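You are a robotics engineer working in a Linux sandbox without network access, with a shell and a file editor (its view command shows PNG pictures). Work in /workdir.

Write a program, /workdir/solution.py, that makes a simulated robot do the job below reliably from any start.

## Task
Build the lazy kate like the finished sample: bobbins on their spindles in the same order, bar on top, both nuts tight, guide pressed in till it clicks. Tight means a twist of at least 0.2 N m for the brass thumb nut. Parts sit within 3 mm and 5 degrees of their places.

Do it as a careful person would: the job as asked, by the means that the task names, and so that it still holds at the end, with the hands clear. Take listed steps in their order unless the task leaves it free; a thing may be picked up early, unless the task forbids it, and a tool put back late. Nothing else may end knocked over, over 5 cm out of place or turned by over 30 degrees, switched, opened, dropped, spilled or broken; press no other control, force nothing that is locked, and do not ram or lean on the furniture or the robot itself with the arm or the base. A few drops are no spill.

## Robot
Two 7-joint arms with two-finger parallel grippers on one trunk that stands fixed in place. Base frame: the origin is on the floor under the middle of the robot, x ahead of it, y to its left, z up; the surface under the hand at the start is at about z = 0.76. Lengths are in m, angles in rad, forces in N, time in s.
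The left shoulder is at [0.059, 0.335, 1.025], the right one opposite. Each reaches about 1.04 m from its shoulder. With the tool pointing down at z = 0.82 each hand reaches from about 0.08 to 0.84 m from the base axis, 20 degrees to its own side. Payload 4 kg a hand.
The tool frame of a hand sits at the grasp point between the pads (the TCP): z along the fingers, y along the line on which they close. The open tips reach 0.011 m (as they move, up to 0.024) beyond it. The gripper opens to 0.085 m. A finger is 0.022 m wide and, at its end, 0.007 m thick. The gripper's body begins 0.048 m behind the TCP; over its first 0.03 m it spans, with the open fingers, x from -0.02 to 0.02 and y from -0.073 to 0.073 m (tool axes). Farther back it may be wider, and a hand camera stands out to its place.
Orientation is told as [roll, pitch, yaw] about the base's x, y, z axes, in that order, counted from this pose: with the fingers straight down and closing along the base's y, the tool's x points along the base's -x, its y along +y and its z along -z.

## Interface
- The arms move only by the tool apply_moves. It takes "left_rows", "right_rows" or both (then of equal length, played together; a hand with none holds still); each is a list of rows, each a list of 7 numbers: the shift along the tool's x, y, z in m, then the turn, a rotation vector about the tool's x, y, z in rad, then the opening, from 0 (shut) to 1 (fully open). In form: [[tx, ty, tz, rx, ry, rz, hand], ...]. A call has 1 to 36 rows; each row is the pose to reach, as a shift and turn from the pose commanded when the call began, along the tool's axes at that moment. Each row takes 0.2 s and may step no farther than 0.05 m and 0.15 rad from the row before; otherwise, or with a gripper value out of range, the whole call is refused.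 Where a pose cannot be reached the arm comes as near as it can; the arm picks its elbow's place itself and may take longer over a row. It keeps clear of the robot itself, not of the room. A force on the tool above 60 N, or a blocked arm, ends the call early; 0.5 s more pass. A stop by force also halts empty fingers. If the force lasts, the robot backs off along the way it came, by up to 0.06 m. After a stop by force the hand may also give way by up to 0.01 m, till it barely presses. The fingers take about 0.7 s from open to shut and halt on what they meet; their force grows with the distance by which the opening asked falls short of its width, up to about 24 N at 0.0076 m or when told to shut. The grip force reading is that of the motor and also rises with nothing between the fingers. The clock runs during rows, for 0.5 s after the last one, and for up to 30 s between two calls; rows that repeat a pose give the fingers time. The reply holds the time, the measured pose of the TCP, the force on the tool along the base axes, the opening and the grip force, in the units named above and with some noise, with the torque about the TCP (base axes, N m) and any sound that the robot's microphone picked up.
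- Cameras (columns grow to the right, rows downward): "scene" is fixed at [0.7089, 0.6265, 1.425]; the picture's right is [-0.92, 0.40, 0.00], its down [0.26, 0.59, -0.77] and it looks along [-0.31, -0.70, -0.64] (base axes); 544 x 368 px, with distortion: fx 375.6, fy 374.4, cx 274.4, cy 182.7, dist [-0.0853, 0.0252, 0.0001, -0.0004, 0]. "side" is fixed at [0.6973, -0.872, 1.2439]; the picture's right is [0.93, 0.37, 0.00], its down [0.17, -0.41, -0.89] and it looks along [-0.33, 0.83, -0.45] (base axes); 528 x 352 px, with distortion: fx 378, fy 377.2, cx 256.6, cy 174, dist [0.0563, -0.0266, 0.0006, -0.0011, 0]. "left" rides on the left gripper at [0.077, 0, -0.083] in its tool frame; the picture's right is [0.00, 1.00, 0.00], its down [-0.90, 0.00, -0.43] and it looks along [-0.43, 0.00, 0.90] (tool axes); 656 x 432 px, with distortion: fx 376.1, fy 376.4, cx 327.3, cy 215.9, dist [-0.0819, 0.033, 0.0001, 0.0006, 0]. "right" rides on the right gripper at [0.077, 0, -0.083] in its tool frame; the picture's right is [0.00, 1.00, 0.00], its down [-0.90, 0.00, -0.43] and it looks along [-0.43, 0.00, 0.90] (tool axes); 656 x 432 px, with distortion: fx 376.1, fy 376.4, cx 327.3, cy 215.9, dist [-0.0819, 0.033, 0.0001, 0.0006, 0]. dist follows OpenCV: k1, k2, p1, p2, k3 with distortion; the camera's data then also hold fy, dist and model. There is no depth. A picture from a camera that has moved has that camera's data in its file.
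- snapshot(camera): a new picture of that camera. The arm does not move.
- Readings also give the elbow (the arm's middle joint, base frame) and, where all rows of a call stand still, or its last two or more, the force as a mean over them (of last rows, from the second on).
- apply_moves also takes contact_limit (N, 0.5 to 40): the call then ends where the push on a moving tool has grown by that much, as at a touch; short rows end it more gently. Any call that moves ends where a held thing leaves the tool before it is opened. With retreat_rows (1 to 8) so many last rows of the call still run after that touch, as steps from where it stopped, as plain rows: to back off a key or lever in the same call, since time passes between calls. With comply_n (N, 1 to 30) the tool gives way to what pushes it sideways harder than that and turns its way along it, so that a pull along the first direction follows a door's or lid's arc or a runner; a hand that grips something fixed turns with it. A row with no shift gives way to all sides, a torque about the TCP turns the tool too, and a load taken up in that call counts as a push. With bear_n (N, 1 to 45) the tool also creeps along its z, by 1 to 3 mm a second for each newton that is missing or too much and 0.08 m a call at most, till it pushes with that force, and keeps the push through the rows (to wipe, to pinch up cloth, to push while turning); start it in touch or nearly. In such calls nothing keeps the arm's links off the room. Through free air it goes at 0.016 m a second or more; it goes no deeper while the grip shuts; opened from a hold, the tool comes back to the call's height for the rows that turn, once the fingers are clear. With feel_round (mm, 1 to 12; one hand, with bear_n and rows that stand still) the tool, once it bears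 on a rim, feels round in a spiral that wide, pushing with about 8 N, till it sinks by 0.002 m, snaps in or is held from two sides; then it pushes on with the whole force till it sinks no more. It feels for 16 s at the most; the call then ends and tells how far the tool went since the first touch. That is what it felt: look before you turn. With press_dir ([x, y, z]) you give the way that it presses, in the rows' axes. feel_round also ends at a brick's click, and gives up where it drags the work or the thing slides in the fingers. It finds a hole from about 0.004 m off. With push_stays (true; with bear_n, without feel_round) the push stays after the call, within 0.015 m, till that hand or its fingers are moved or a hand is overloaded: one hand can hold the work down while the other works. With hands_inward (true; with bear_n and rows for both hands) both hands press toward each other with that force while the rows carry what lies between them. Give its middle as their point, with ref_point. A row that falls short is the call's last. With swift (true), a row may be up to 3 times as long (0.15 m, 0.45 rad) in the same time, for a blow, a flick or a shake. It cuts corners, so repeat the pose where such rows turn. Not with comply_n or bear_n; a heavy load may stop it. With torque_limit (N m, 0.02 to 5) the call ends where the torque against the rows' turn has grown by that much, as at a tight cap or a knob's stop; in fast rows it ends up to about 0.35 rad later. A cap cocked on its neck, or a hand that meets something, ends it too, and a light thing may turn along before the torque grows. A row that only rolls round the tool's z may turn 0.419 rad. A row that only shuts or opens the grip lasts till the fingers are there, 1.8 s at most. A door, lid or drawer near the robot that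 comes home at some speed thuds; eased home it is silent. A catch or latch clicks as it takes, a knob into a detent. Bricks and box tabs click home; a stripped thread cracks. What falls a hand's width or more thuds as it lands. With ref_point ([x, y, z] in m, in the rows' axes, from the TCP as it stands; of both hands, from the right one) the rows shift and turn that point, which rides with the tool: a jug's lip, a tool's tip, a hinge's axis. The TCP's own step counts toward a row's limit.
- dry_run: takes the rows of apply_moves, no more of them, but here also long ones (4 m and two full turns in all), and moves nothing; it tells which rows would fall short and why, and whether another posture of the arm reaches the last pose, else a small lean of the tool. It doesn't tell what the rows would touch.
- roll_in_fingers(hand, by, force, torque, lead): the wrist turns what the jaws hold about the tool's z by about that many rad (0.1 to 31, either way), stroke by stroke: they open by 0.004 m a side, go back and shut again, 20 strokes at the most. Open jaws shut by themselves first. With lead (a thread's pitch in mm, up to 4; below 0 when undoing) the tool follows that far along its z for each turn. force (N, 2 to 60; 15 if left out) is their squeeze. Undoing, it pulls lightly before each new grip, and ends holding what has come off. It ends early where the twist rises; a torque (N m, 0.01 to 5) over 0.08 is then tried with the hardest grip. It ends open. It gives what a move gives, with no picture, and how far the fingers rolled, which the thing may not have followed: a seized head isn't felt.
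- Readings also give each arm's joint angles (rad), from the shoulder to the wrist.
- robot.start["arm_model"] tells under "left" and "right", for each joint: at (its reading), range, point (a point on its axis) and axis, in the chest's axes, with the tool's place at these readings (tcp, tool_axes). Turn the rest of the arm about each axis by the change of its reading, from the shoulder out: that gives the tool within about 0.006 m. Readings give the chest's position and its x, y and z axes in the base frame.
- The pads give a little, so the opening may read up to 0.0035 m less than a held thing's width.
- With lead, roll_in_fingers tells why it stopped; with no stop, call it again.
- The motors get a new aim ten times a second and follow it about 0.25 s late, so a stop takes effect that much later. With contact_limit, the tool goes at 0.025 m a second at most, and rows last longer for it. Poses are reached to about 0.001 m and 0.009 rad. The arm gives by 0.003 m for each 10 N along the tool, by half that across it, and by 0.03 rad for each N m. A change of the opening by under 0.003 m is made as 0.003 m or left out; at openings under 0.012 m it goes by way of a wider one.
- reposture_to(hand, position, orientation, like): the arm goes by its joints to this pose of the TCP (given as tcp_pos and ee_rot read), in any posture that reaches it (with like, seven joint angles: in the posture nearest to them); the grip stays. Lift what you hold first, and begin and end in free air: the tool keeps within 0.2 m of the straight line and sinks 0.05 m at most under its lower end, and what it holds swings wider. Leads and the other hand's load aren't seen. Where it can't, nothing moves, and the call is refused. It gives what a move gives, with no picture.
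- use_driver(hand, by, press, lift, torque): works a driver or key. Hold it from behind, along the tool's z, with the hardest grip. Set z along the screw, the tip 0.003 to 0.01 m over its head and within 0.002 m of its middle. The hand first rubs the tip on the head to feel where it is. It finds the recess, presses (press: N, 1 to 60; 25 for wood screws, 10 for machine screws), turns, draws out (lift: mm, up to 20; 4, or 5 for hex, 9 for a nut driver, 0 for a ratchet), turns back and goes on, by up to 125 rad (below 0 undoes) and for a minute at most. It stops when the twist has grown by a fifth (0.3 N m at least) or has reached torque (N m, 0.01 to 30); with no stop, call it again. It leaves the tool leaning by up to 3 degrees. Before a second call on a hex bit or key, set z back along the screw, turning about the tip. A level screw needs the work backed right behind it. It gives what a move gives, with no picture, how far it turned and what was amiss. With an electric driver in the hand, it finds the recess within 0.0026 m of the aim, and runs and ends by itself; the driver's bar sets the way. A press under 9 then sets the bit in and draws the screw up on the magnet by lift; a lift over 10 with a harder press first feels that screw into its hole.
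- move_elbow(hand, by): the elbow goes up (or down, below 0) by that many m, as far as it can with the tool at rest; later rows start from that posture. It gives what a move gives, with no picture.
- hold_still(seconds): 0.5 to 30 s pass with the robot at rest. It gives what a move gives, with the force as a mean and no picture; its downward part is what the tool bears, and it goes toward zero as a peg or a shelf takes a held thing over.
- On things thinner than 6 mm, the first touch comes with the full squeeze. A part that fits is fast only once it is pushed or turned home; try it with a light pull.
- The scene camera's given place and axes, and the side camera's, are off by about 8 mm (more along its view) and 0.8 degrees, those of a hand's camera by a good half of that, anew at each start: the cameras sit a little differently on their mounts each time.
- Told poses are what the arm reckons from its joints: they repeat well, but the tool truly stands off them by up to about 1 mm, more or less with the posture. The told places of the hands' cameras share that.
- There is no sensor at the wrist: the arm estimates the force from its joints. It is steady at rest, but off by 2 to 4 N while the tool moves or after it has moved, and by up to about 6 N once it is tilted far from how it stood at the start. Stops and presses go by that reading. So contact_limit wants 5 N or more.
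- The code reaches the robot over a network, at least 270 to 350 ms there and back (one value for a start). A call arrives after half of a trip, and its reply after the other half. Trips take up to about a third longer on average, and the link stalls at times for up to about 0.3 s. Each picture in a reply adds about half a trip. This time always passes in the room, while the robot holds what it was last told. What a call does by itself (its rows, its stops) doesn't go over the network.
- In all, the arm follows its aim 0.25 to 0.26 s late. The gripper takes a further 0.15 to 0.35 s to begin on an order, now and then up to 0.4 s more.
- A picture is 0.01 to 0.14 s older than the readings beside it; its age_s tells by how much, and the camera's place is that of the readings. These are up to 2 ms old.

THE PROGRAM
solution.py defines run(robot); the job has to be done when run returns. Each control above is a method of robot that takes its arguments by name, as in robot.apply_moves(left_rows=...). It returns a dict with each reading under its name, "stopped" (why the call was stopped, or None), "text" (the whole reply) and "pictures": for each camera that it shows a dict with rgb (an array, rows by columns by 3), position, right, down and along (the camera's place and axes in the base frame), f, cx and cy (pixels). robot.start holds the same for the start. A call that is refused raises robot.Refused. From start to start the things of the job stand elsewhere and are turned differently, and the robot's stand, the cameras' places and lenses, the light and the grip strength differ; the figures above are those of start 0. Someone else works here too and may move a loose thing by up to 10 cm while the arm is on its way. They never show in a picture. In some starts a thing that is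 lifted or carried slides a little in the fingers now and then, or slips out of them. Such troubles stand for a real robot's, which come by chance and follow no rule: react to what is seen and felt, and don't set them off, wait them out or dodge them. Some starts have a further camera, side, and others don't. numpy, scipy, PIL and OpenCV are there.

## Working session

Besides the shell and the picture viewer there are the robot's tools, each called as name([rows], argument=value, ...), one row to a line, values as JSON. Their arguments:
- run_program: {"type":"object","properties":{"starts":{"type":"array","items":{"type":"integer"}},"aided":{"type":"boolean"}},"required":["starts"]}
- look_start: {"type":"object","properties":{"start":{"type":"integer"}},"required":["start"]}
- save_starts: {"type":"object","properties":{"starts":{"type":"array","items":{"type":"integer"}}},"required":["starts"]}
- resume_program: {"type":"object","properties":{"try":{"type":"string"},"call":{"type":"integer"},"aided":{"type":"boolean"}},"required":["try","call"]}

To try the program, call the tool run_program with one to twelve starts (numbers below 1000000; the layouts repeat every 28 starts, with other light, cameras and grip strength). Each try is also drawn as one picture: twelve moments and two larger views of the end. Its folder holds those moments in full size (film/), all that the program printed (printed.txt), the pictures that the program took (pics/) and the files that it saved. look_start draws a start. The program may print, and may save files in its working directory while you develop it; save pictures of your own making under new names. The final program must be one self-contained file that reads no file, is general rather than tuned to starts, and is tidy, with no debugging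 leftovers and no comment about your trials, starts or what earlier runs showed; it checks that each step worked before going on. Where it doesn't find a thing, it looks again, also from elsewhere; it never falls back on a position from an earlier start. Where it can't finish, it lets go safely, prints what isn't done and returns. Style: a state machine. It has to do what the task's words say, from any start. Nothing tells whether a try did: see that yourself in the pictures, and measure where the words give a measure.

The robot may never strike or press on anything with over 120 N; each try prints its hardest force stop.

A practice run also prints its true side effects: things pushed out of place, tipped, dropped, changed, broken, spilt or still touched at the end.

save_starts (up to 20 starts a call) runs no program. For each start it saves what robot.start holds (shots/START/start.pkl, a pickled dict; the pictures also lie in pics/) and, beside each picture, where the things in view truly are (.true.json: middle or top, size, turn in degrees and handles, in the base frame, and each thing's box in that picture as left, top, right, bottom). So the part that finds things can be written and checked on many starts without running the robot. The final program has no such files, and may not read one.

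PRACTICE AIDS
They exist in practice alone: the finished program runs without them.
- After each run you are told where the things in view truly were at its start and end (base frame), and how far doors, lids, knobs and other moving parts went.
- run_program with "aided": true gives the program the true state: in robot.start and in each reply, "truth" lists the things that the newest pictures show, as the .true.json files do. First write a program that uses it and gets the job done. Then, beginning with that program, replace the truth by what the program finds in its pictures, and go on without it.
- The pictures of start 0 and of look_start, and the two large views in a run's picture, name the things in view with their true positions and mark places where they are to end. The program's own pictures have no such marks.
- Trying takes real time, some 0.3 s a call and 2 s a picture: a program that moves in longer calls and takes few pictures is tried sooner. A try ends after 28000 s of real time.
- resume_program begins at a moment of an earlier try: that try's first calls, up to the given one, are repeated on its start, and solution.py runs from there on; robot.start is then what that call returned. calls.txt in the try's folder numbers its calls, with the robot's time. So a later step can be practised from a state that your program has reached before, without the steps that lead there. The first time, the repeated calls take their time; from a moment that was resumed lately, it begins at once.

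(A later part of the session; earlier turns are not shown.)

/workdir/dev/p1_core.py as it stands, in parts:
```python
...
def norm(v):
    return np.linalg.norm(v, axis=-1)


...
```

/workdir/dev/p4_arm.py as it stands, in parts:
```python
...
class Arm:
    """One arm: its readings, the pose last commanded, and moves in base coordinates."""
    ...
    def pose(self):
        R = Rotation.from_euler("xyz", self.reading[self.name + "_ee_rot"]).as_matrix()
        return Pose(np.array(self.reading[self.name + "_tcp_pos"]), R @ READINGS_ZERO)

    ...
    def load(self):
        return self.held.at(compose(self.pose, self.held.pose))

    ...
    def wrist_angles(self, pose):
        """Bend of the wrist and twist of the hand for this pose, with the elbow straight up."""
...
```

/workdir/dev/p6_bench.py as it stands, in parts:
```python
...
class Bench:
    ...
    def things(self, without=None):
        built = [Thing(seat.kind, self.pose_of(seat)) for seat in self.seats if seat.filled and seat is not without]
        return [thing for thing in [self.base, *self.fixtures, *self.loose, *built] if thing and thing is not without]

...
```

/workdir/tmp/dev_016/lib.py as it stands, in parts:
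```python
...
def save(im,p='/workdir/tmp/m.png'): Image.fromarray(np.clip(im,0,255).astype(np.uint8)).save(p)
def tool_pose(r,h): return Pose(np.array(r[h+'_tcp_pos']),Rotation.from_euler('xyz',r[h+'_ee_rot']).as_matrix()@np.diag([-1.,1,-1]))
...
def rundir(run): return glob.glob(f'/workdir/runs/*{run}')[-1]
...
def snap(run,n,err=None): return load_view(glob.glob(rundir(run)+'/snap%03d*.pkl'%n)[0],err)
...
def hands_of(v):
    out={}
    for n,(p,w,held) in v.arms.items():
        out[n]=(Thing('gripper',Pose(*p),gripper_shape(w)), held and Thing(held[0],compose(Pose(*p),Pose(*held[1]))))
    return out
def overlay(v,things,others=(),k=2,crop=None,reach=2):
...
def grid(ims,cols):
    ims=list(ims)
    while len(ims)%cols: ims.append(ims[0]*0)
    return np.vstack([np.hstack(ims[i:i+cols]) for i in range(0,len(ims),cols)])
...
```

```bash
cd /workdir; cut -c1-200 runs/018_start28/log.txt | grep -v torque_limit | sed -n 4,120p; grep torque_limit runs/018_start28/log.txt | cut -c1-200 | sed -n '1,3p;$p'; grep -c torque_limit runs/018_start28/log.txt
```

```text
[24 47s]    calib 4 share 0.88 [-0.0038 -0.0019  0.0115  0.0017  0.0013 -0.0017] err(1.8,1.9,0.0) tilt 0/0.1
[38 70s]    calib 4 share 0.91 [-0.0051  0.0006 -0.0084 -0.0068  0.0033  0.0015] err(0.9,0.6,0.0) tilt 0/0.1
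[38 70s] SURVEY right spindle
[64 102s]     stock bas (1.1,1.0,0.0) | sam (0.9,0.6,0.0) | sta (-0.5,1.7,-0.1) | bob (0.4,2.3,-0.6) | bob (-0.0,2.2,-0.8) | bob (0.6,2.4,0.9) | bar (-0.1,0.8,-1.2) | spi (0.8,1.2,-0.5) | spi (1.5,1.4
[65 102s]    plan right spindle left cost 0.2 from [0.6288 0.3042 0.8395] tilt 0.50 az -0.26 -> -1.32
[68 121s]    pick spindle [18] share 0.93 n61 moved (-0.3,0.9,0.1) err(0.5,2.1,-0.4) tilt 0/0.4
[80 148s]    held spindle [19, 20] share 0.95 n41 moved (-0.0,1.0,2.2) rot [0.003, -0.003, 0.002] err(0.4,2.2,1.4) tilt 0/0.4
[81 148s]    held spindle [19, 20, 21] share 0.95 n82 moved (-0.0,1.0,2.3) rot [0.003, -0.003, 0.002] err(0.5,2.2,1.4) tilt 0/0.4
[86 158s]    insert -> release left 1.9
[90 162s]    check spindle [22, 23] share 0.91 n45 moved (-0.2,0.1,-0.7) err(1.8,1.5,0.3) tilt 0/0.2
[93 168s]    plan middle spindle left cost 0.1 from [0.6437 0.2559 0.8402] tilt 0.50 az -0.26 -> -0.66
[96 173s]    pick spindle [24] share 0.87 n61 moved (-0.1,2.7,0.0) err(1.6,2.7,0.2) tilt 0/0.6
[109 197s]    held spindle [25, 26] share 0.84 n31 moved (-1.2,0.5,-1.3) rot [-0.0, -0.019, -0.0] err(0.2,1.4,-0.8) tilt 1/0.9
[110 197s]    held spindle [25, 26, 27] share 0.87 n62 moved (-1.2,0.5,-1.1) rot [0.0, -0.02, 0.0] err(0.2,1.4,-0.6) tilt 1/0.9
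[113 203s]    call left {'contact_limit': 7} p [0.6327, -0.0566, 0.9104] F [0.0, -1.8, -0.2] M [0.17, 0.03, 0.15] w 0.01 stopped in row 6 (left hand): the force on the too  
[114 206s]    insert -> line_up left 64.4
[116 206s]    held spindle [28, 29] share 0.89 n37 moved (0.6,0.4,0.8) rot [0.007, 0.004, 0.004] err(1.1,1.1,0.3) tilt 0/0.7
[117 206s]    held spindle [28, 29, 30] share 0.92 n66 moved (0.6,0.4,0.9) rot [0.007, 0.004, 0.004] err(1.1,1.1,0.4) tilt 0/0.7
[119 212s]    insert -> release left 0.3
[123 216s]    check spindle [31, 32] share 0.94 n31 moved (0.2,-0.1,-0.2) err(1.9,1.9,1.1) tilt 0/0.2
[128 229s]    plan left spindle right cost 0.5 from [0.6585 0.2084 0.8399] tilt 0.50 az 0.79 -> 1.33
[131 239s]    pick spindle [33] share 0.64 n61 moved (0.3,4.2,0.0) err(1.8,1.6,-0.1) tilt 0/0.9
[141 263s]    held spindle [34, 35] share 0.62 n40 moved (-0.6,-0.8,1.0) rot [-0.001, -0.021, -0.0] err(0.5,0.1,0.6) tilt 1/0.9
[144 268s]    line_up base [36] share 0.94 n129 moved (-0.3,0.1,-3.3) err(0.8,0.9,0.0) tilt 0/0.4
[144 268s]    held spindle [34, 35, 36] share 0.68 n66 moved (-0.9,-0.8,0.9) rot [-0.003, -0.018, -0.002] err(0.3,0.1,0.5) tilt 1/0.8
[148 275s]    insert -> release left -0.1
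[152 279s]    check spindle [37, 38] share 0.87 n31 moved (0.4,0.3,-0.6) err(1.0,1.0,0.3) tilt 0/0.3
[157 294s]    plan right bobbin left cost 1.5 from [0.4686 0.3074 0.8099] tilt 0.50 az -1.05 -> -1.14
[160 299s]    pick bobbin [39] share 1.00 n95 moved (-0.5,-1.6,-2.0) err(0.1,0.8,-1.0) tilt 0/0.3
[170 320s]    held bobbin [40, 41] share 0.92 n100 moved (1.9,2.3,-0.7) rot [0.028, -0.02, 0.017] err(2.6,2.7,-3.0) tilt 1/2.5
[173 324s]    held bobbin [40, 41, 42] share 0.65 n163 moved (0.9,1.3,-0.8) rot [0.005, -0.009, 0.003] err(1.6,1.7,-3.1) tilt 1/0.9
[178 337s]    insert -> release left 0.1
[182 341s]    check bobbin [43, 44] share 0.75 n52 moved (0.7,1.0,1.9) err(0.8,2.2,1.3) tilt 0/1.5
[187 356s]    plan middle bobbin right cost 1.1 from [0.4844 0.2103 0.8084] tilt 0.35 az 0.79 -> 1.15
[190 364s]    pick bobbin [45] share 1.00 n113 moved (0.1,-2.3,0.0) err(0.5,0.0,-0.6) tilt 0/0.1
[200 385s]    held bobbin [46, 47] share 0.69 n72 moved (-0.3,-1.4,0.5) rot [-0.013, -0.024, -0.005] err(-0.3,-1.2,-0.2) tilt 0/1.5
[203 389s]    held bobbin [46, 47, 48] share 0.75 n104 moved (0.3,-0.5,0.7) rot [-0.011, -0.003, -0.004] err(0.3,0.7,0.0) tilt 0/0.5
[207 401s]    insert -> release left 14.2
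[211 405s]    check bobbin [49, 50] share 0.97 n34 moved (0.6,-0.3,1.1) err(-0.0,0.9,0.8) tilt 0/0.1
[214 414s]    plan left bobbin right cost 1.0 from [0.496  0.0792 0.8082] tilt 0.35 az 0.79 -> 1.16
[217 418s]    pick bobbin [51] share 1.00 n112 moved (0.2,-1.7,0.1) err(0.2,0.5,-0.7) tilt 0/0.1
[230 441s]    held bobbin [52, 53] share 0.80 n71 moved (0.4,-0.0,0.6) rot [-0.01, -0.005, -0.004] err(-0.2,0.4,0.3) tilt 0/0.3
[232 450s]    insert -> release left 14.2
[236 454s]    check bobbin [54, 55] share 0.86 n36 moved (0.0,0.6,0.4) err(0.5,1.0,1.0) tilt 0/0.5
[241 466s]    plan top bar left cost 0.8 from [ 0.4839 -0.3472  0.7658] tilt 0.55 az -1.57 -> -1.57
[244 475s]    pick bar [56] share 0.98 n124 moved (1.6,-0.6,0.4) err(1.5,0.2,-0.8) tilt 0/0.1
[257 500s]    held bar [57, 58] share 0.72 n243 moved (0.8,-0.1,2.1) rot [0.006, -0.006, 0.003] err(1.5,0.4,0.2) tilt 0/0.6
[260 505s]    held bar [57, 58, 59] share 0.73 n331 moved (0.8,0.2,2.2) rot [0.006, -0.004, 0.003] err(1.5,0.7,0.4) tilt 0/0.5
[265 514s]    insert -> release left 1.2
[268 517s]    check base [60] share 0.53 n98 moved (0.3,-0.5,0.5) err(2.4,1.0,0.0) tilt 0/0.2
[269 517s]    check bar [60, 61] share 0.84 n193 moved (-0.4,0.7,0.8) err(1.5,1.1,1.1) tilt 0/2.2
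[274 530s]    plan right nut right cost 0.9 from [ 0.4624 -0.0369  0.7671] tilt 0.35 az 0.52 -> 0.68
[277 537s]    pick nut [62] share 0.86 n86 moved (0.1,-1.0,0.1) err(0.6,0.1,-0.8) tilt 0/0.0
[288 559s]    held nut [63, 64] share 0.83 n89 moved (-0.3,0.5,1.1) rot [0.004, -0.011, 0.001] err(0.1,-0.0,0.6) tilt 0/0.5
[291 564s]    insert -> release left 6.9
[295 568s]    check base [66] share 0.57 n44 moved (1.2,-0.1,-1.7) err(2.1,0.4,0.0) tilt 0/0.2
[295 568s]    check nut [65, 66] share 0.74 n156 moved (-0.0,0.5,2.9) err(0.3,0.5,2.3) tilt 0/1.4
[295 568s] FASTEN right nut
[365 782s]    plan left nut right cost 0.9 from [ 0.5131 -0.1773  0.7677] tilt 0.35 az 0.26 -> 1.30
[368 789s]    pick nut [67] share 0.86 n86 moved (-0.1,-0.5,0.1) err(0.0,0.2,-0.2) tilt 0/0.0
[378 808s]    held nut [68, 69] share 0.85 n101 moved (-3.2,-1.1,-4.3) rot [0.001, -0.209, 0.001] err(-2.6,-0.0,-4.0) tilt 1/11.5
[379 808s]    held nut [68, 69, 70] share 0.85 n111 moved (-3.2,-1.1,-4.2) rot [0.002, -0.211, 0.002] err(-2.5,0.0,-3.9) tilt 1/11.6
[384 817s]    line_up base [71] share 0.43 n15 moved (-0.3,-0.1,0.0) err(0.7,0.5,0.0) tilt 0/0.2
[387 824s]    held nut [71, 72] share 0.59 n130 moved (-0.3,0.8,-0.8) rot [0.003, 0.005, 0.002] err(-0.3,-2.1,-6.0) tilt 12/0.4
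[390 829s]    held nut [71, 72, 73] share 0.64 n146 moved (-0.0,2.9,8.3) rot [0.006, 0.186, 0.004] err(-0.0,0.0,3.0) tilt 12/10.5
[395 837s]    line_up base [74] share 0.40 n12 moved (0.2,-0.0,0.0) err(1.2,0.5,0.0) tilt 0/0.2
[398 842s]    line_up base [75] share 0.80 n56 moved (-0.9,1.8,-2.2) err(0.1,2.5,0.0) tilt 0/0.4
[398 842s]    held nut [74, 75] share 0.68 n119 moved (1.0,-1.5,-2.1) rot [-0.005, -0.106, -0.002] err(0.3,-0.5,0.8) tilt 2/5.8
[401 849s]    held nut [74, 75, 76] share 0.70 n133 moved (1.0,-2.1,-2.2) rot [-0.004, -0.177, -0.001] err(0.3,-1.1,0.7) tilt 2/9.8
[406 859s]    line_up base [77] share 0.53 n16 moved (-0.4,0.1,0.0) err(0.6,0.7,0.0) tilt 0/0.2
[407 859s]    dry left: row 11, 12, 13, 14, 15, 16, 17, 18, 19, 20 (row 11: joint 6, 7 at its end (1 is at the shoulder); short by 0.006 m and 0.035 rad; another posture of the arm reaches the las
[408 859s]    dry left: row 12, 13, 14, 15, 16, 17, 18 (row 12: joint 6, 7 at its end (1 is at the shoulder); short by 0.011 m and 0.07 rad; another posture of the arm reaches the last pose)
[409 859s]    dry left: row 15, 16 (row 15: joint 7 at its end (1 is at the shoulder); short by 0.01 m and 0.0 rad; another posture of the arm reaches the last pose)
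[412 865s]    held nut [77, 78] share 0.75 n114 moved (-0.4,1.8,0.5) rot [0.006, 0.201, 0.002] err(-0.0,0.9,1.1) tilt 11/11.3
[413 865s]    dry left: row 2, 3, 4, 5, 6, 7, 8 (row 2: joint 7 at its end (1 is at the shoulder); short by 0.012 m and 0.087 rad; another posture of the arm reaches the last pose)
[414 865s]    dry left: row 3, 4, 5, 6, 7 (row 3: joint 7 at its end (1 is at the shoulder); short by 0.013 m and 0.105 rad; another posture of the arm reaches the last pose)
[415 865s]    dry left: row 5, 6 (row 5: joint 7 at its end (1 is at the shoulder); short by 0.008 m and 0.0 rad; another posture of the arm reaches the last pose)
[416 865s]    held nut [77, 78, 79] share 0.78 n157 moved (-0.5,1.9,0.7) rot [0.009, 0.209, 0.003] err(-0.1,1.0,1.3) tilt 11/11.8
[421 874s]    line_up base [80] share 0.53 n16 moved (0.5,0.0,-0.0) err(1.1,0.6,0.0) tilt 0/0.2
[424 879s]    held nut [80, 81] share 0.64 n103 moved (0.4,-0.5,-1.1) rot [0.002, -0.042, 0.001] err(0.6,0.5,0.3) tilt 1/2.3
[425 879s]    dry left: row 8, 9, 10, 11, 12, 13, 14, 15 (row 8: joint 1 at its end (1 is at the shoulder); short by 0.01 m and 0.052 rad; another posture of the arm reaches the last pose)
[426 879s]    dry left: row 8, 9, 10, 11, 12, 13, 14, 15, 16, 17 (row 8: joint 1 at its end (1 is at the shoulder); short by 0.009 m and 0.052 rad; no clear posture reaches the last pose from here
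[427 879s]    dry left: row 4, 5, 6, 7, 8, 9, 10 (row 4: joint 7 at its end (1 is at the shoulder); short by 0.007 m and 0.052 rad; another posture of the arm reaches the last pose)
[428 879s]    dry left: row 7, 8, 9, 10, 11, 12 (row 7: joint 1 at its end (1 is at the shoulder); short by 0.008 m and 0.052 rad; another posture of the arm reaches the last pose)
[429 879s]    dry left: row 8, 9 (row 8: joint 1 at its end (1 is at the shoulder); short by 0.005 m and 0.035 rad; another posture of the arm reaches the last pose)
[430 879s]    dry left: row 4, 5, 6, 7, 8 (row 4: joint 7 at its end (1 is at the shoulder); short by 0.005 m and 0.035 rad; another posture of the arm reaches the last pose)
[431 879s]    dry left: row 8, 9, 10, 11, 12, 13, 14 (row 8: joint 1 at its end (1 is at the shoulder); short by 0.021 m and 0.122 rad; no clear posture reaches the last pose from here; it does wi
[432 879s]    dry left: row 6, 7 (row 6: joint 7 at its end (1 is at the shoulder); short by 0.012 m and 0.0 rad; another posture of the arm reaches the last pose)
[433 879s]    dry left: row 4, 5, 6, 7, 8, 9 (row 4: joint 7 at its end (1 is at the shoulder); short by 0.014 m and 0.07 rad; another posture of the arm reaches the last pose)
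[436 887s]    held nut [80, 81, 82] share 0.66 n156 moved (0.6,-2.1,-0.8) rot [0.0, -0.222, 0.001] err(0.8,-1.2,0.6) tilt 1/12.6
[441 894s]    line_up base [83] share 0.53 n17 moved (-0.0,-0.0,0.0) err(1.1,0.6,0.0) tilt 0/0.2
[442 894s]    dry left: row 11, 12, 13, 14, 15, 16, 17, 18, 19, 20 (row 11: joint 6, 7 at its end (1 is at the shoulder); short by 0.006 m and 0.035 rad; another posture of the arm reaches the las
[443 894s]    dry left: row 12, 13, 14, 15, 16, 17, 18 (row 12: joint 6, 7 at its end (1 is at the shoulder); short by 0.011 m and 0.07 rad; another posture of the arm reaches the last pose)
[444 894s]    dry left: row 15, 16 (row 15: joint 7 at its end (1 is at the shoulder); short by 0.009 m and 0.0 rad; another posture of the arm reaches the last pose)
[447 900s]    held nut [83, 84] share 0.78 n109 moved (-0.6,1.7,1.2) rot [0.007, 0.222, 0.003] err(0.0,1.1,1.4) tilt 12/12.7
[448 900s]    dry left: row 2, 3, 4, 5, 6, 7, 8 (row 2: joint 7 at its end (1 is at the shoulder); short by 0.011 m and 0.07 rad; another posture of the arm reaches the last pose)
[449 900s]    dry left: row 2, 3, 4, 5, 6 (row 2: joint 7 at its end (1 is at the shoulder); short by 0.008 m and 0.07 rad; another posture of the arm reaches the last pose)
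[450 900s]    dry left: row 5, 6 (row 5: joint 7 at its end (1 is at the shoulder); short by 0.007 m and 0.0 rad; another posture of the arm reaches the last pose)
[451 900s]    held nut [83, 84, 85] share 0.79 n154 moved (-0.7,1.8,1.3) rot [0.006, 0.225, 0.002] err(0.0,1.1,1.5) tilt 12/12.9
[456 909s]    line_up base [86] share 0.53 n16 moved (0.1,-0.0,0.0) err(1.2,0.6,0.0) tilt 0/0.2
[459 914s]    held nut [86, 87] share 0.73 n103 moved (0.3,-0.4,-0.1) rot [-0.001, -0.033, -0.0] err(-0.0,1.3,1.0) tilt 1/1.7
[460 914s]    dry left: row 8, 9, 10, 11, 12, 13, 14, 15 (row 8: joint 1 at its end (1 is at the shoulder); short by 0.01 m and 0.07 rad; another posture of the arm reaches the last pose)
[461 914s]    dry left: row 8, 9, 10, 11, 12, 13, 14, 15, 16, 17 (row 8: joint 1 at its end (1 is at the shoulder); short by 0.009 m and 0.052 rad; no clear posture reaches the last pose from here
[462 914s]    dry left: row 4, 5, 6, 7, 8, 9, 10 (row 4: joint 7 at its end (1 is at the shoulder); short by 0.007 m and 0.052 rad; another posture of the arm reaches the last pose)
[463 914s]    dry left: row 7, 8, 9, 10, 11, 12 (row 7: joint 1 at its end (1 is at the shoulder); short by 0.008 m and 0.035 rad; another posture of the arm reaches the last pose)
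[464 914s]    dry left: row 8, 9 (row 8: joint 1 at its end (1 is at the shoulder); short by 0.005 m and 0.035 rad; another posture of the arm reaches the last pose)
[465 914s]    dry left: row 4, 5, 6, 7, 8 (row 4: joint 7 at its end (1 is at the shoulder); short by 0.005 m and 0.035 rad; another posture of the arm reaches the last pose)
[466 914s]    dry left: row 8, 9, 10, 11, 12, 13, 14 (row 8: joint 1 at its end (1 is at the shoulder); short by 0.021 m and 0.122 rad; no clear posture reaches the last pose from here; it does wi
[467 914s]    dry left: row 6, 7 (row 6: joint 7 at its end (1 is at the shoulder); short by 0.011 m and 0.0 rad; another posture of the arm reaches the last pose)
[468 914s]    dry left: row 4, 5, 6, 7, 8, 9 (row 4: joint 7 at its end (1 is at the shoulder); short by 0.015 m and 0.07 rad; another posture of the arm reaches the last pose)
[471 922s]    held nut [86, 87, 88] share 0.65 n140 moved (0.5,-0.8,-0.5) rot [0.002, -0.031, 0.001] err(0.1,1.0,0.6) tilt 1/1.6
[476 930s]    insert -> release left 6.8
[479 934s]    check base [89] share 0.49 n45 moved (-0.1,7.6,-0.1) err(1.0,8.2,0.0) tilt 0/0.2
[480 934s]    check base [90] share 0.52 n66 moved (-3.7,2.5,7.8) err(-2.6,10.6,0.0) tilt 0/0.5
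[480 934s]    check nut [89, 90] share 0.32 n131 moved (0.9,-3.8,2.6) err(0.9,4.1,2.6) tilt 0/0.8
[494 954s]    check nut [91, 92, 93, 94] share 0.76 n158 moved (-0.2,-8.0,1.3) err(-0.1,-0.1,1.3) tilt 0/0.1
[494 954s] !! FAILED check StepFailed('the part does not sit in its place')
[306 592s]    call right {'torque_limit': 0.35} p [0.6343, -0.1736, 0.9455] F [0.0, -2.9, 2.9] M [0.34, -0.14, 0.23] w 0.026 None  
[310 606s]    call right {'torque_limit': 0.35} p [0.6343, -0.1735, 0.945] F [0.9, -3.1, 2.7] M [0.09, 0.13, 0.05] w 0.0268 None  
[314 620s]    call right {'torque_limit': 0.35} p [0.634, -0.1731, 0.9439] F [-1.0, -1.3, 0.6] M [-0.09, -0.21, 0.13] w 0.0268 None  
[362 778s]    call right {'torque_limit': 0.35} p [0.635, -0.1772, 0.9394] F [1.1, 1.1, -0.2] M [0.16, -0.1, -0.04] w 0.0268 stopped in row 2 (right hand): the torque grew by   
15
```

View /workdir/runs/018_start28/film.png

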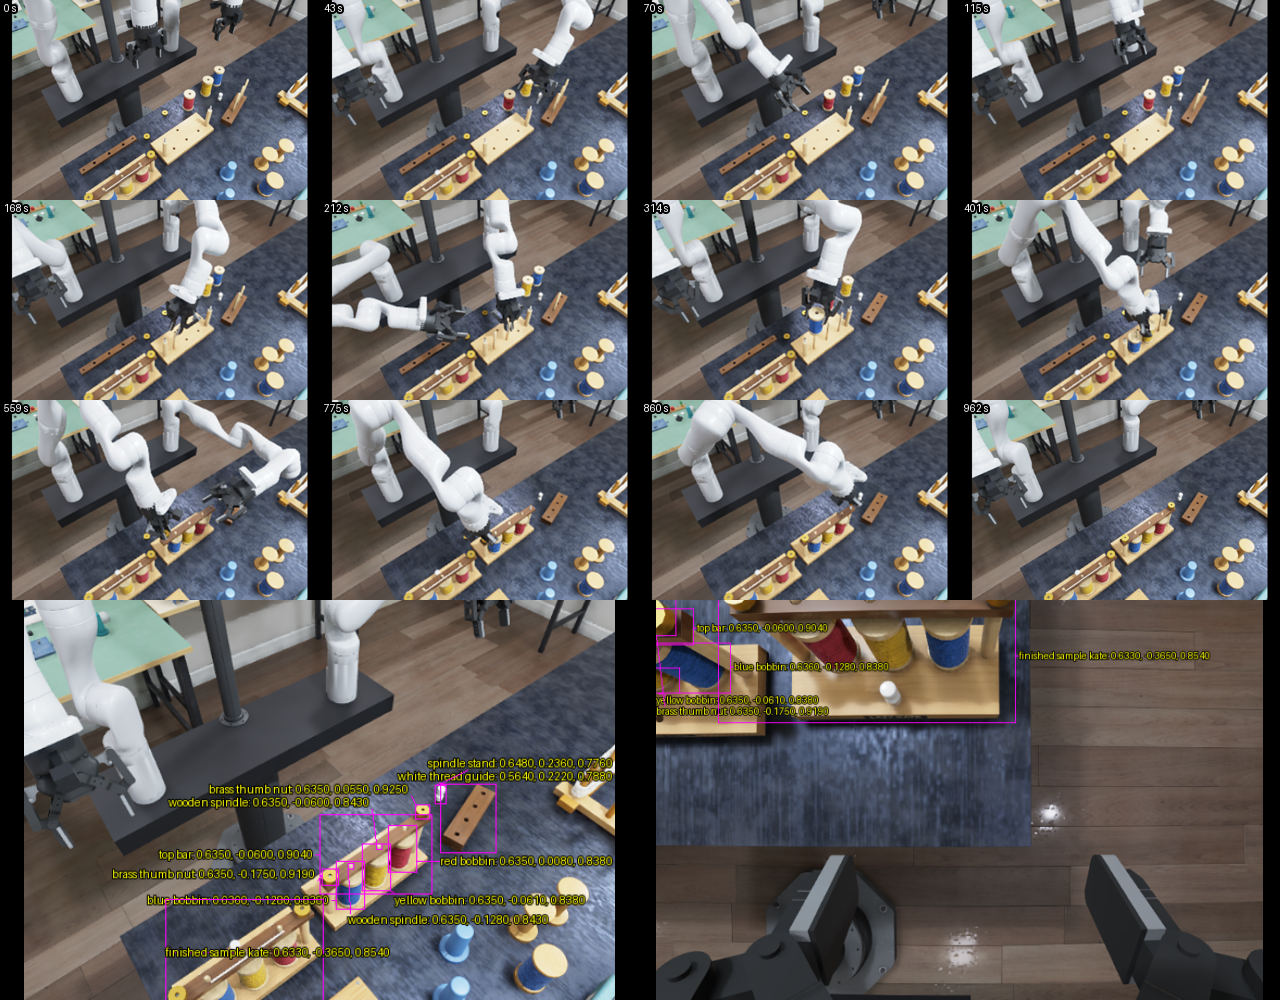

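```bash
cd /workdir && cat > tmp/t3.py <<'EOF'
exec(open('/workdir/dev/lib.py').read())
ims=[]
for n in (63,64,68,69,77,78):
    v=snap('018_start28',n); H=hands_of(v); held=[h[1] for h in H.values() if h[1]][0]
    k=2.2 if H[v.hand][1] else 4
    ims.append(overlay(v,[held,v.things[0]],v.things[1:]+[h[0] for m,h in H.items() if m!=v.hand],k,(held.pose.p,(560,480))))
save(grid([ims[i] for i in (0,2,4,1,3,5)],3))
EOF
python tmp/t3.py
```

```text
(no output)
```

View /workdir/tmp/m.png

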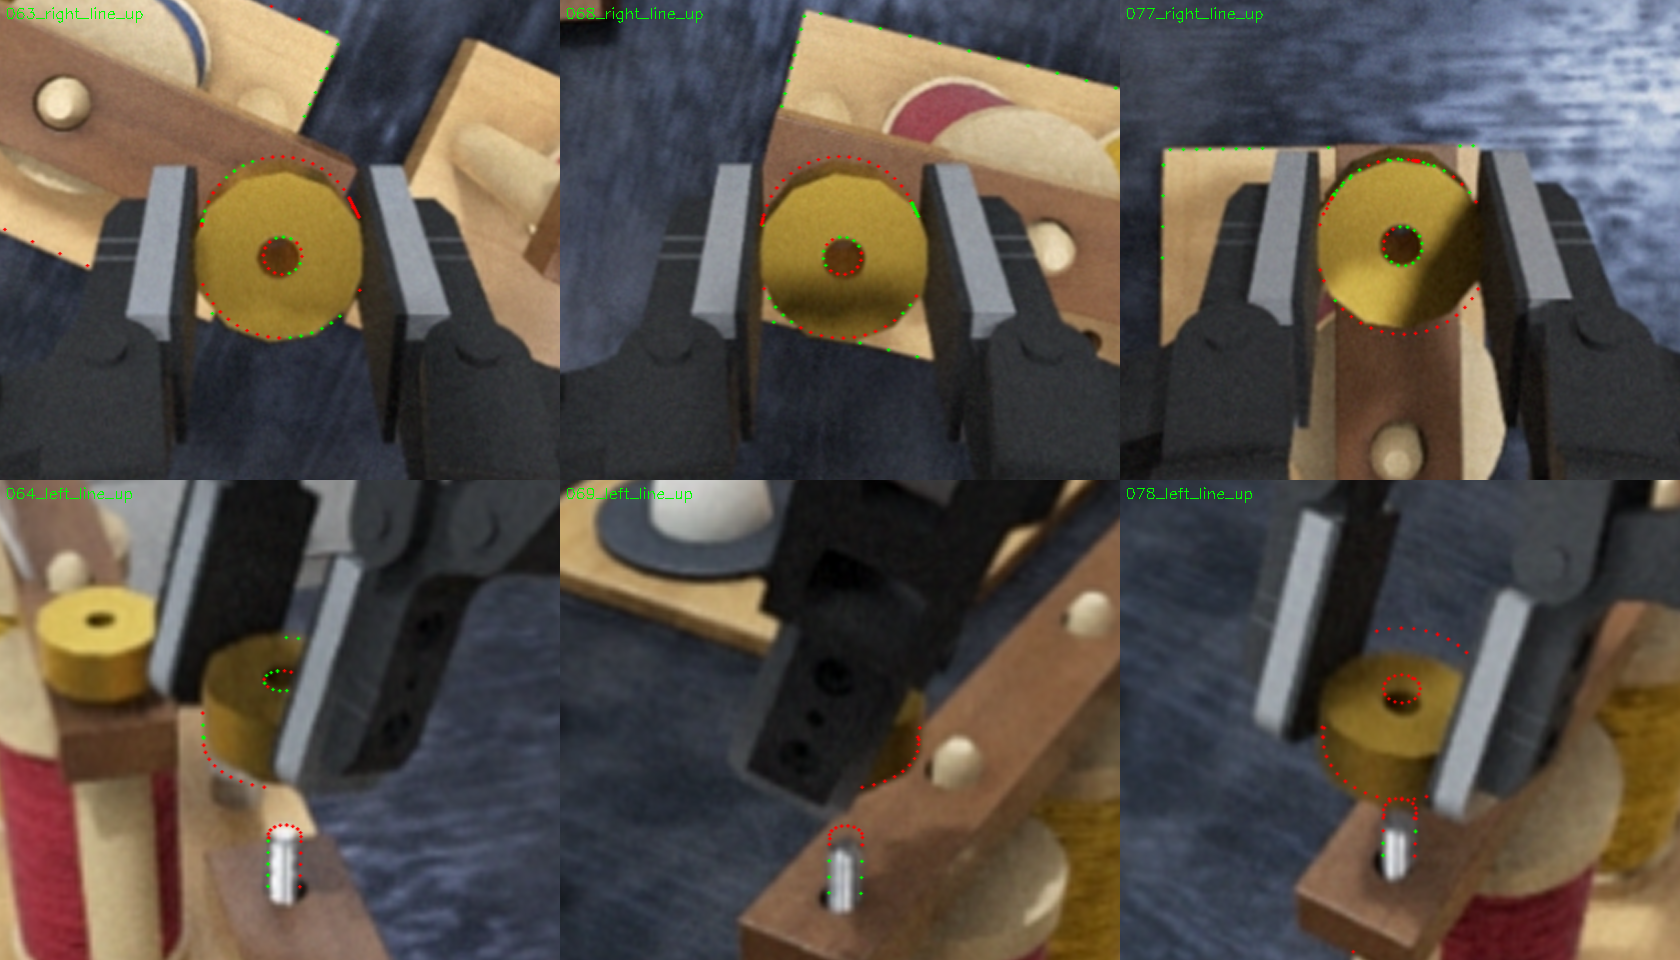

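```bash
cd /workdir && cat > tmp/t4.py <<'EOF'
exec(open('/workdir/dev/lib.py').read())
st=pickle.load(open('/workdir/shots/0/start.pkl','rb'))
for h in ('left','right'): print(h,[np.round(j['range'],2).tolist() for j in st['arm_model'][h]['joints']] if 'joints' in st['arm_model'][h] else st['arm_model'][h].keys())
class R: start=st
A={h:Arm(R,h) for h in ('left','right')}
for f in sorted(glob.glob(rundir('018_start28')+'/snap*.pkl'))[::3]:
    s=pickle.load(open(f,'rb')); r=s['read']; line=os.path.basename(f)[4:7]
    for h in A:
        P=tool_pose(r,h); line+=' | %s %s b/t %s'%('R' if norm(P.p-A[h].ready.p)<0.02 else ' ',' '.join('%5.2f'%x for x in r[h+'_joint angles']),' '.join('%5.2f'%x for x in A[h].wrist_angles(P)))
    print(line)
EOF
python tmp/t4.py
```

```text
left dict_keys(['at', 'range', 'point', 'axis', 'slides', 'tcp', 'tool_axes'])
right dict_keys(['at', 'range', 'point', 'axis', 'slides', 'tcp', 'tool_axes'])
000 | R -0.35 -0.08  0.10  1.86 -0.22  0.96  0.55 b/t  0.96  0.31 |    0.38  0.39 -0.22  1.48  0.47  0.89 -0.80 b/t  0.86  0.37
003 |    0.25  0.50 -0.55  1.50  0.37  0.88 -0.28 b/t  0.84  0.00 | R -0.28 -0.08  0.17  1.86 -0.22  0.96  0.55 b/t  0.96 -0.31
006 | R  0.03 -0.10  0.43  1.87 -0.15  0.96  0.47 b/t  0.96  0.30 |   -0.11  0.56 -0.13  1.50 -0.61  1.04  1.67 b/t  1.07 -1.03
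009 | R  0.03 -0.10  0.43  1.87 -0.15  0.96  0.47 b/t  0.96  0.30 |    0.53  0.23  0.11  2.23  0.35 -0.12 -0.34 b/t  0.11 -0.00
012 | R  0.03 -0.10  0.43  1.87 -0.15  0.96  0.47 b/t  0.97  0.30 |   -0.10  0.19 -0.59  1.78  0.48  0.78 -0.74 b/t  0.74  0.30
015 |    0.29 -0.14  0.03  2.09  0.20  0.70 -0.38 b/t  0.70 -0.20 | R -0.26 -0.09  0.18  1.87 -0.21  0.96  0.53 b/t  0.96 -0.31
018 |   -0.11  0.41 -0.10  1.78 -0.20  0.48  0.44 b/t  0.49  0.22 | R -0.26 -0.09  0.18  1.87 -0.21  0.96  0.53 b/t  0.96 -0.31
021 |    0.38  0.88 -0.38  0.95 -0.04  0.98  0.77 b/t  1.02  0.54 |    1.07  0.68 -0.15  2.19  1.60  1.28 -2.84 b/t  1.18  1.27
024 |    0.03  0.44 -0.06  1.73 -0.14  0.48  0.29 b/t  0.49  0.13 | R  1.33 -0.60  1.07  1.88  0.68  1.16 -0.38 b/t  0.97 -0.30
027 |    0.68  0.67  0.05  1.30  0.15  0.70 -0.35 b/t  0.71 -0.19 |    1.95 -1.51  1.57  2.15  1.28  0.35  0.25 b/t  1.16 -1.17
030 |    0.68  0.67  0.05  1.30  0.15  0.70 -0.35 b/t  0.71 -0.19 |    1.95 -1.51  1.57  2.15  1.28  0.35  0.25 b/t  1.16 -1.17
033 | R  0.03 -0.10  0.44  1.86 -0.17  0.97  0.49 b/t  0.98  0.31 |    0.80  0.95  0.26  0.75 -0.30  0.97  0.19 b/t  0.96 -0.03
036 |   -1.00  1.25 -1.33  2.15  3.05  0.03 -1.65 b/t  1.13  1.07 |    0.54  0.62  0.15  1.39 -0.41  0.72  0.64 b/t  0.69 -0.26
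039 |   -2.80 -0.52 -2.16  2.05  2.08 -1.15 -0.85 b/t  0.74  1.16 | R  0.18 -0.11  0.58  1.87 -0.14  0.96  0.47 b/t  0.97 -0.31
042 |   -2.27 -0.90 -2.18  0.92  2.02 -1.31 -2.12 b/t  1.02  0.37 |    1.17  0.08  1.12  2.05 -0.78  0.53  1.03 b/t  0.44 -0.24
045 | R -1.87 -0.20 -1.15  1.83  2.61 -1.09 -2.27 b/t  0.97  0.30 |    1.10  0.78  0.35  1.23 -0.28  0.82  0.05 b/t  0.81  0.12
048 |   -0.60  0.96 -1.67  2.15  1.92  0.74 -1.23 b/t  0.39  0.30 |    0.48  0.60  0.25  1.21 -0.39  1.08  0.73 b/t  1.05 -0.40
051 | R -1.47  0.88 -2.16  1.84  1.00  1.47 -0.68 b/t  0.97  0.30 |    0.95  0.59  0.33  1.59 -0.35  0.66  0.32 b/t  0.63 -0.03
054 |   -0.96  1.70 -1.89  2.13  1.68  0.71 -0.17 b/t  1.11  1.01 |    0.60  0.72  0.29  1.24 -0.46  0.94  0.71 b/t  0.90 -0.33
057 |   -0.04  1.27 -1.65  0.95  1.05  1.36  0.62 b/t  1.18  0.82 | R  0.37 -0.13  0.73  1.87 -0.08  0.96  0.40 b/t  0.97 -0.30
060 |   -0.02  1.25 -1.64  0.90  1.02  1.38  0.65 b/t  1.23  0.80 |    0.81  0.08  0.50  1.96 -0.39  0.44  0.50 b/t  0.42 -0.10
063 | R -1.58  0.76 -2.08  1.83  0.89  1.33 -0.56 b/t  0.97  0.30 |    0.41  0.51  0.29  1.51 -0.30  0.82  0.42 b/t  0.80 -0.15
066 |   -0.10  1.58 -2.08  0.57  0.84  1.53  1.28 b/t  1.65  0.66 |    0.41  0.51  0.29  1.51 -0.30  0.82  0.41 b/t  0.80 -0.15
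069 |   -1.10  1.56 -1.84  2.08  1.34  0.60  0.09 b/t  1.16  1.05 |    0.76  0.74  0.25  1.08 -0.06  1.00 -0.34 b/t  1.01  0.31
072 |   -0.70  1.71 -2.12  1.16  0.85  1.44  1.04 b/t  1.62  1.10 |    0.23  0.75 -0.33  1.18 -0.25  0.88  0.99 b/t  0.93 -0.61
075 |   -1.07  0.74 -1.61  2.16  1.40  0.27 -0.66 b/t  0.62  0.54 |    0.33  0.89 -0.30  0.84 -0.11  1.25  1.09 b/t  1.28 -0.84
078 |    2.22 -1.47  1.00  1.95 -1.81 -1.10  3.05 b/t  0.95  0.82 |    0.20  0.86 -0.40  0.99 -0.22  1.09  1.21 b/t  1.16 -0.82
081 |    2.19 -1.23  1.10  2.22 -1.52 -0.95  2.38 b/t  0.62  0.54 |    0.35  0.89 -0.28  0.82 -0.07  1.27  1.06 b/t  1.29 -0.85
084 |    2.26 -1.52  0.95  1.95 -1.78 -1.18  3.03 b/t  0.96  0.82 |    0.18  0.85 -0.41  1.02 -0.22  1.06  1.23 b/t  1.13 -0.83
087 |    2.23 -1.29  1.05  2.21 -1.51 -1.04  2.38 b/t  0.62  0.53 |    0.35  0.89 -0.28  0.82 -0.07  1.26  1.06 b/t  1.29 -0.85
090 |    2.48 -0.93  1.15  1.95 -1.74 -1.25  2.13 b/t  0.45  0.09 |    0.35  0.89 -0.28  0.82 -0.07  1.26  1.06 b/t  1.29 -0.85
093 | R  1.76 -1.02  0.81  1.88 -2.05 -1.69  2.33 b/t  0.97  0.31 |    1.48  0.68  0.94  1.53  0.01  0.91 -1.18 b/t  1.07  1.03
```

```bash
cd /workdir && grep torque_limit runs/018_start28/log.txt | cut -c1-200 | sed 's/call right {.torque_limit.: 0.35}//' ; python - <<'EOF'
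import pickle,numpy as np
st=pickle.load(open('/workdir/shots/0/start.pkl','rb')); print(np.round(st['arm_model']['left']['range'],2).tolist())
EOF
sed -n '355,366p' runs/018_start28/calls.txt | cut -c1-250; cat runs/018_start28/printed.txt | head
```

```text
[306 592s]     p [0.6343, -0.1736, 0.9455] F [0.0, -2.9, 2.9] M [0.34, -0.14, 0.23] w 0.026 None  
[310 606s]     p [0.6343, -0.1735, 0.945] F [0.9, -3.1, 2.7] M [0.09, 0.13, 0.05] w 0.0268 None  
[314 620s]     p [0.634, -0.1731, 0.9439] F [-1.0, -1.3, 0.6] M [-0.09, -0.21, 0.13] w 0.0268 None  
[318 633s]     p [0.634, -0.1729, 0.9438] F [-1.4, -4.0, 0.5] M [0.33, 0.01, 0.18] w 0.0264 None  
[322 646s]     p [0.6341, -0.1733, 0.943] F [2.3, -3.3, -1.0] M [0.11, -0.16, 0.18] w 0.0268 None  
[326 660s]     p [0.6339, -0.1732, 0.9427] F [3.4, -0.7, 1.8] M [-0.09, -0.01, 0.15] w 0.0264 None  
[330 674s]     p [0.6341, -0.1735, 0.9418] F [1.2, -0.3, 0.4] M [-0.07, 0.05, 0.0] w 0.0264 None  
[334 687s]     p [0.6341, -0.1734, 0.9416] F [-1.4, -1.4, -0.2] M [-0.05, 0.01, 0.19] w 0.0268 None  
[338 701s]     p [0.6337, -0.1726, 0.9417] F [-0.4, -0.8, 2.0] M [-0.07, -0.07, 0.26] w 0.0264 None  
[342 715s]     p [0.6341, -0.1733, 0.9409] F [-1.7, -2.1, 0.7] M [0.09, -0.01, 0.15] w 0.0264 None  
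[346 728s]     p [0.634, -0.1731, 0.9409] F [0.0, 0.4, 3.5] M [0.08, 0.08, 0.21] w 0.0268 None  
[350 742s]     p [0.6338, -0.173, 0.9402] F [0.1, 0.0, 2.1] M [0.02, 0.11, 0.21] w 0.0264 None  
[354 757s]     p [0.634, -0.1728, 0.9397] F [0.1, -0.1, 2.8] M [0.09, 0.02, 0.23] w 0.0268 None  
[358 770s]     p [0.6335, -0.1749, 0.9391] F [2.7, -0.2, -0.1] M [0.22, 0.17, -0.01] w 0.0268 stopped in row 13 (right hand): the torque grew by  
[362 778s]     p [0.635, -0.1772, 0.9394] F [1.1, 1.1, -0.2] M [0.16, -0.1, -0.04] w 0.0268 stopped in row 2 (right hand): the torque grew by   
[[-3.05, 3.05], [-2.2, 2.2], [-3.05, 3.05], [0.03, 2.53], [-3.05, 3.05], [-2.04, 2.04], [-3.05, 3.05]]
355 758.7 s apply_moves
356 763.9 s apply_moves
357 765.5 s apply_moves
358 769.7 s apply_moves
359 771.3 s apply_moves
360 775.2 s apply_moves
361 776.8 s apply_moves
362 778.0 s apply_moves
363 779.6 s apply_moves
364 781.8 s apply_moves
365 783.2 s dry_run
366 783.6 s dry_run
left nut: the part does not sit in its place
Not done: left nut, thread guide
..........
```

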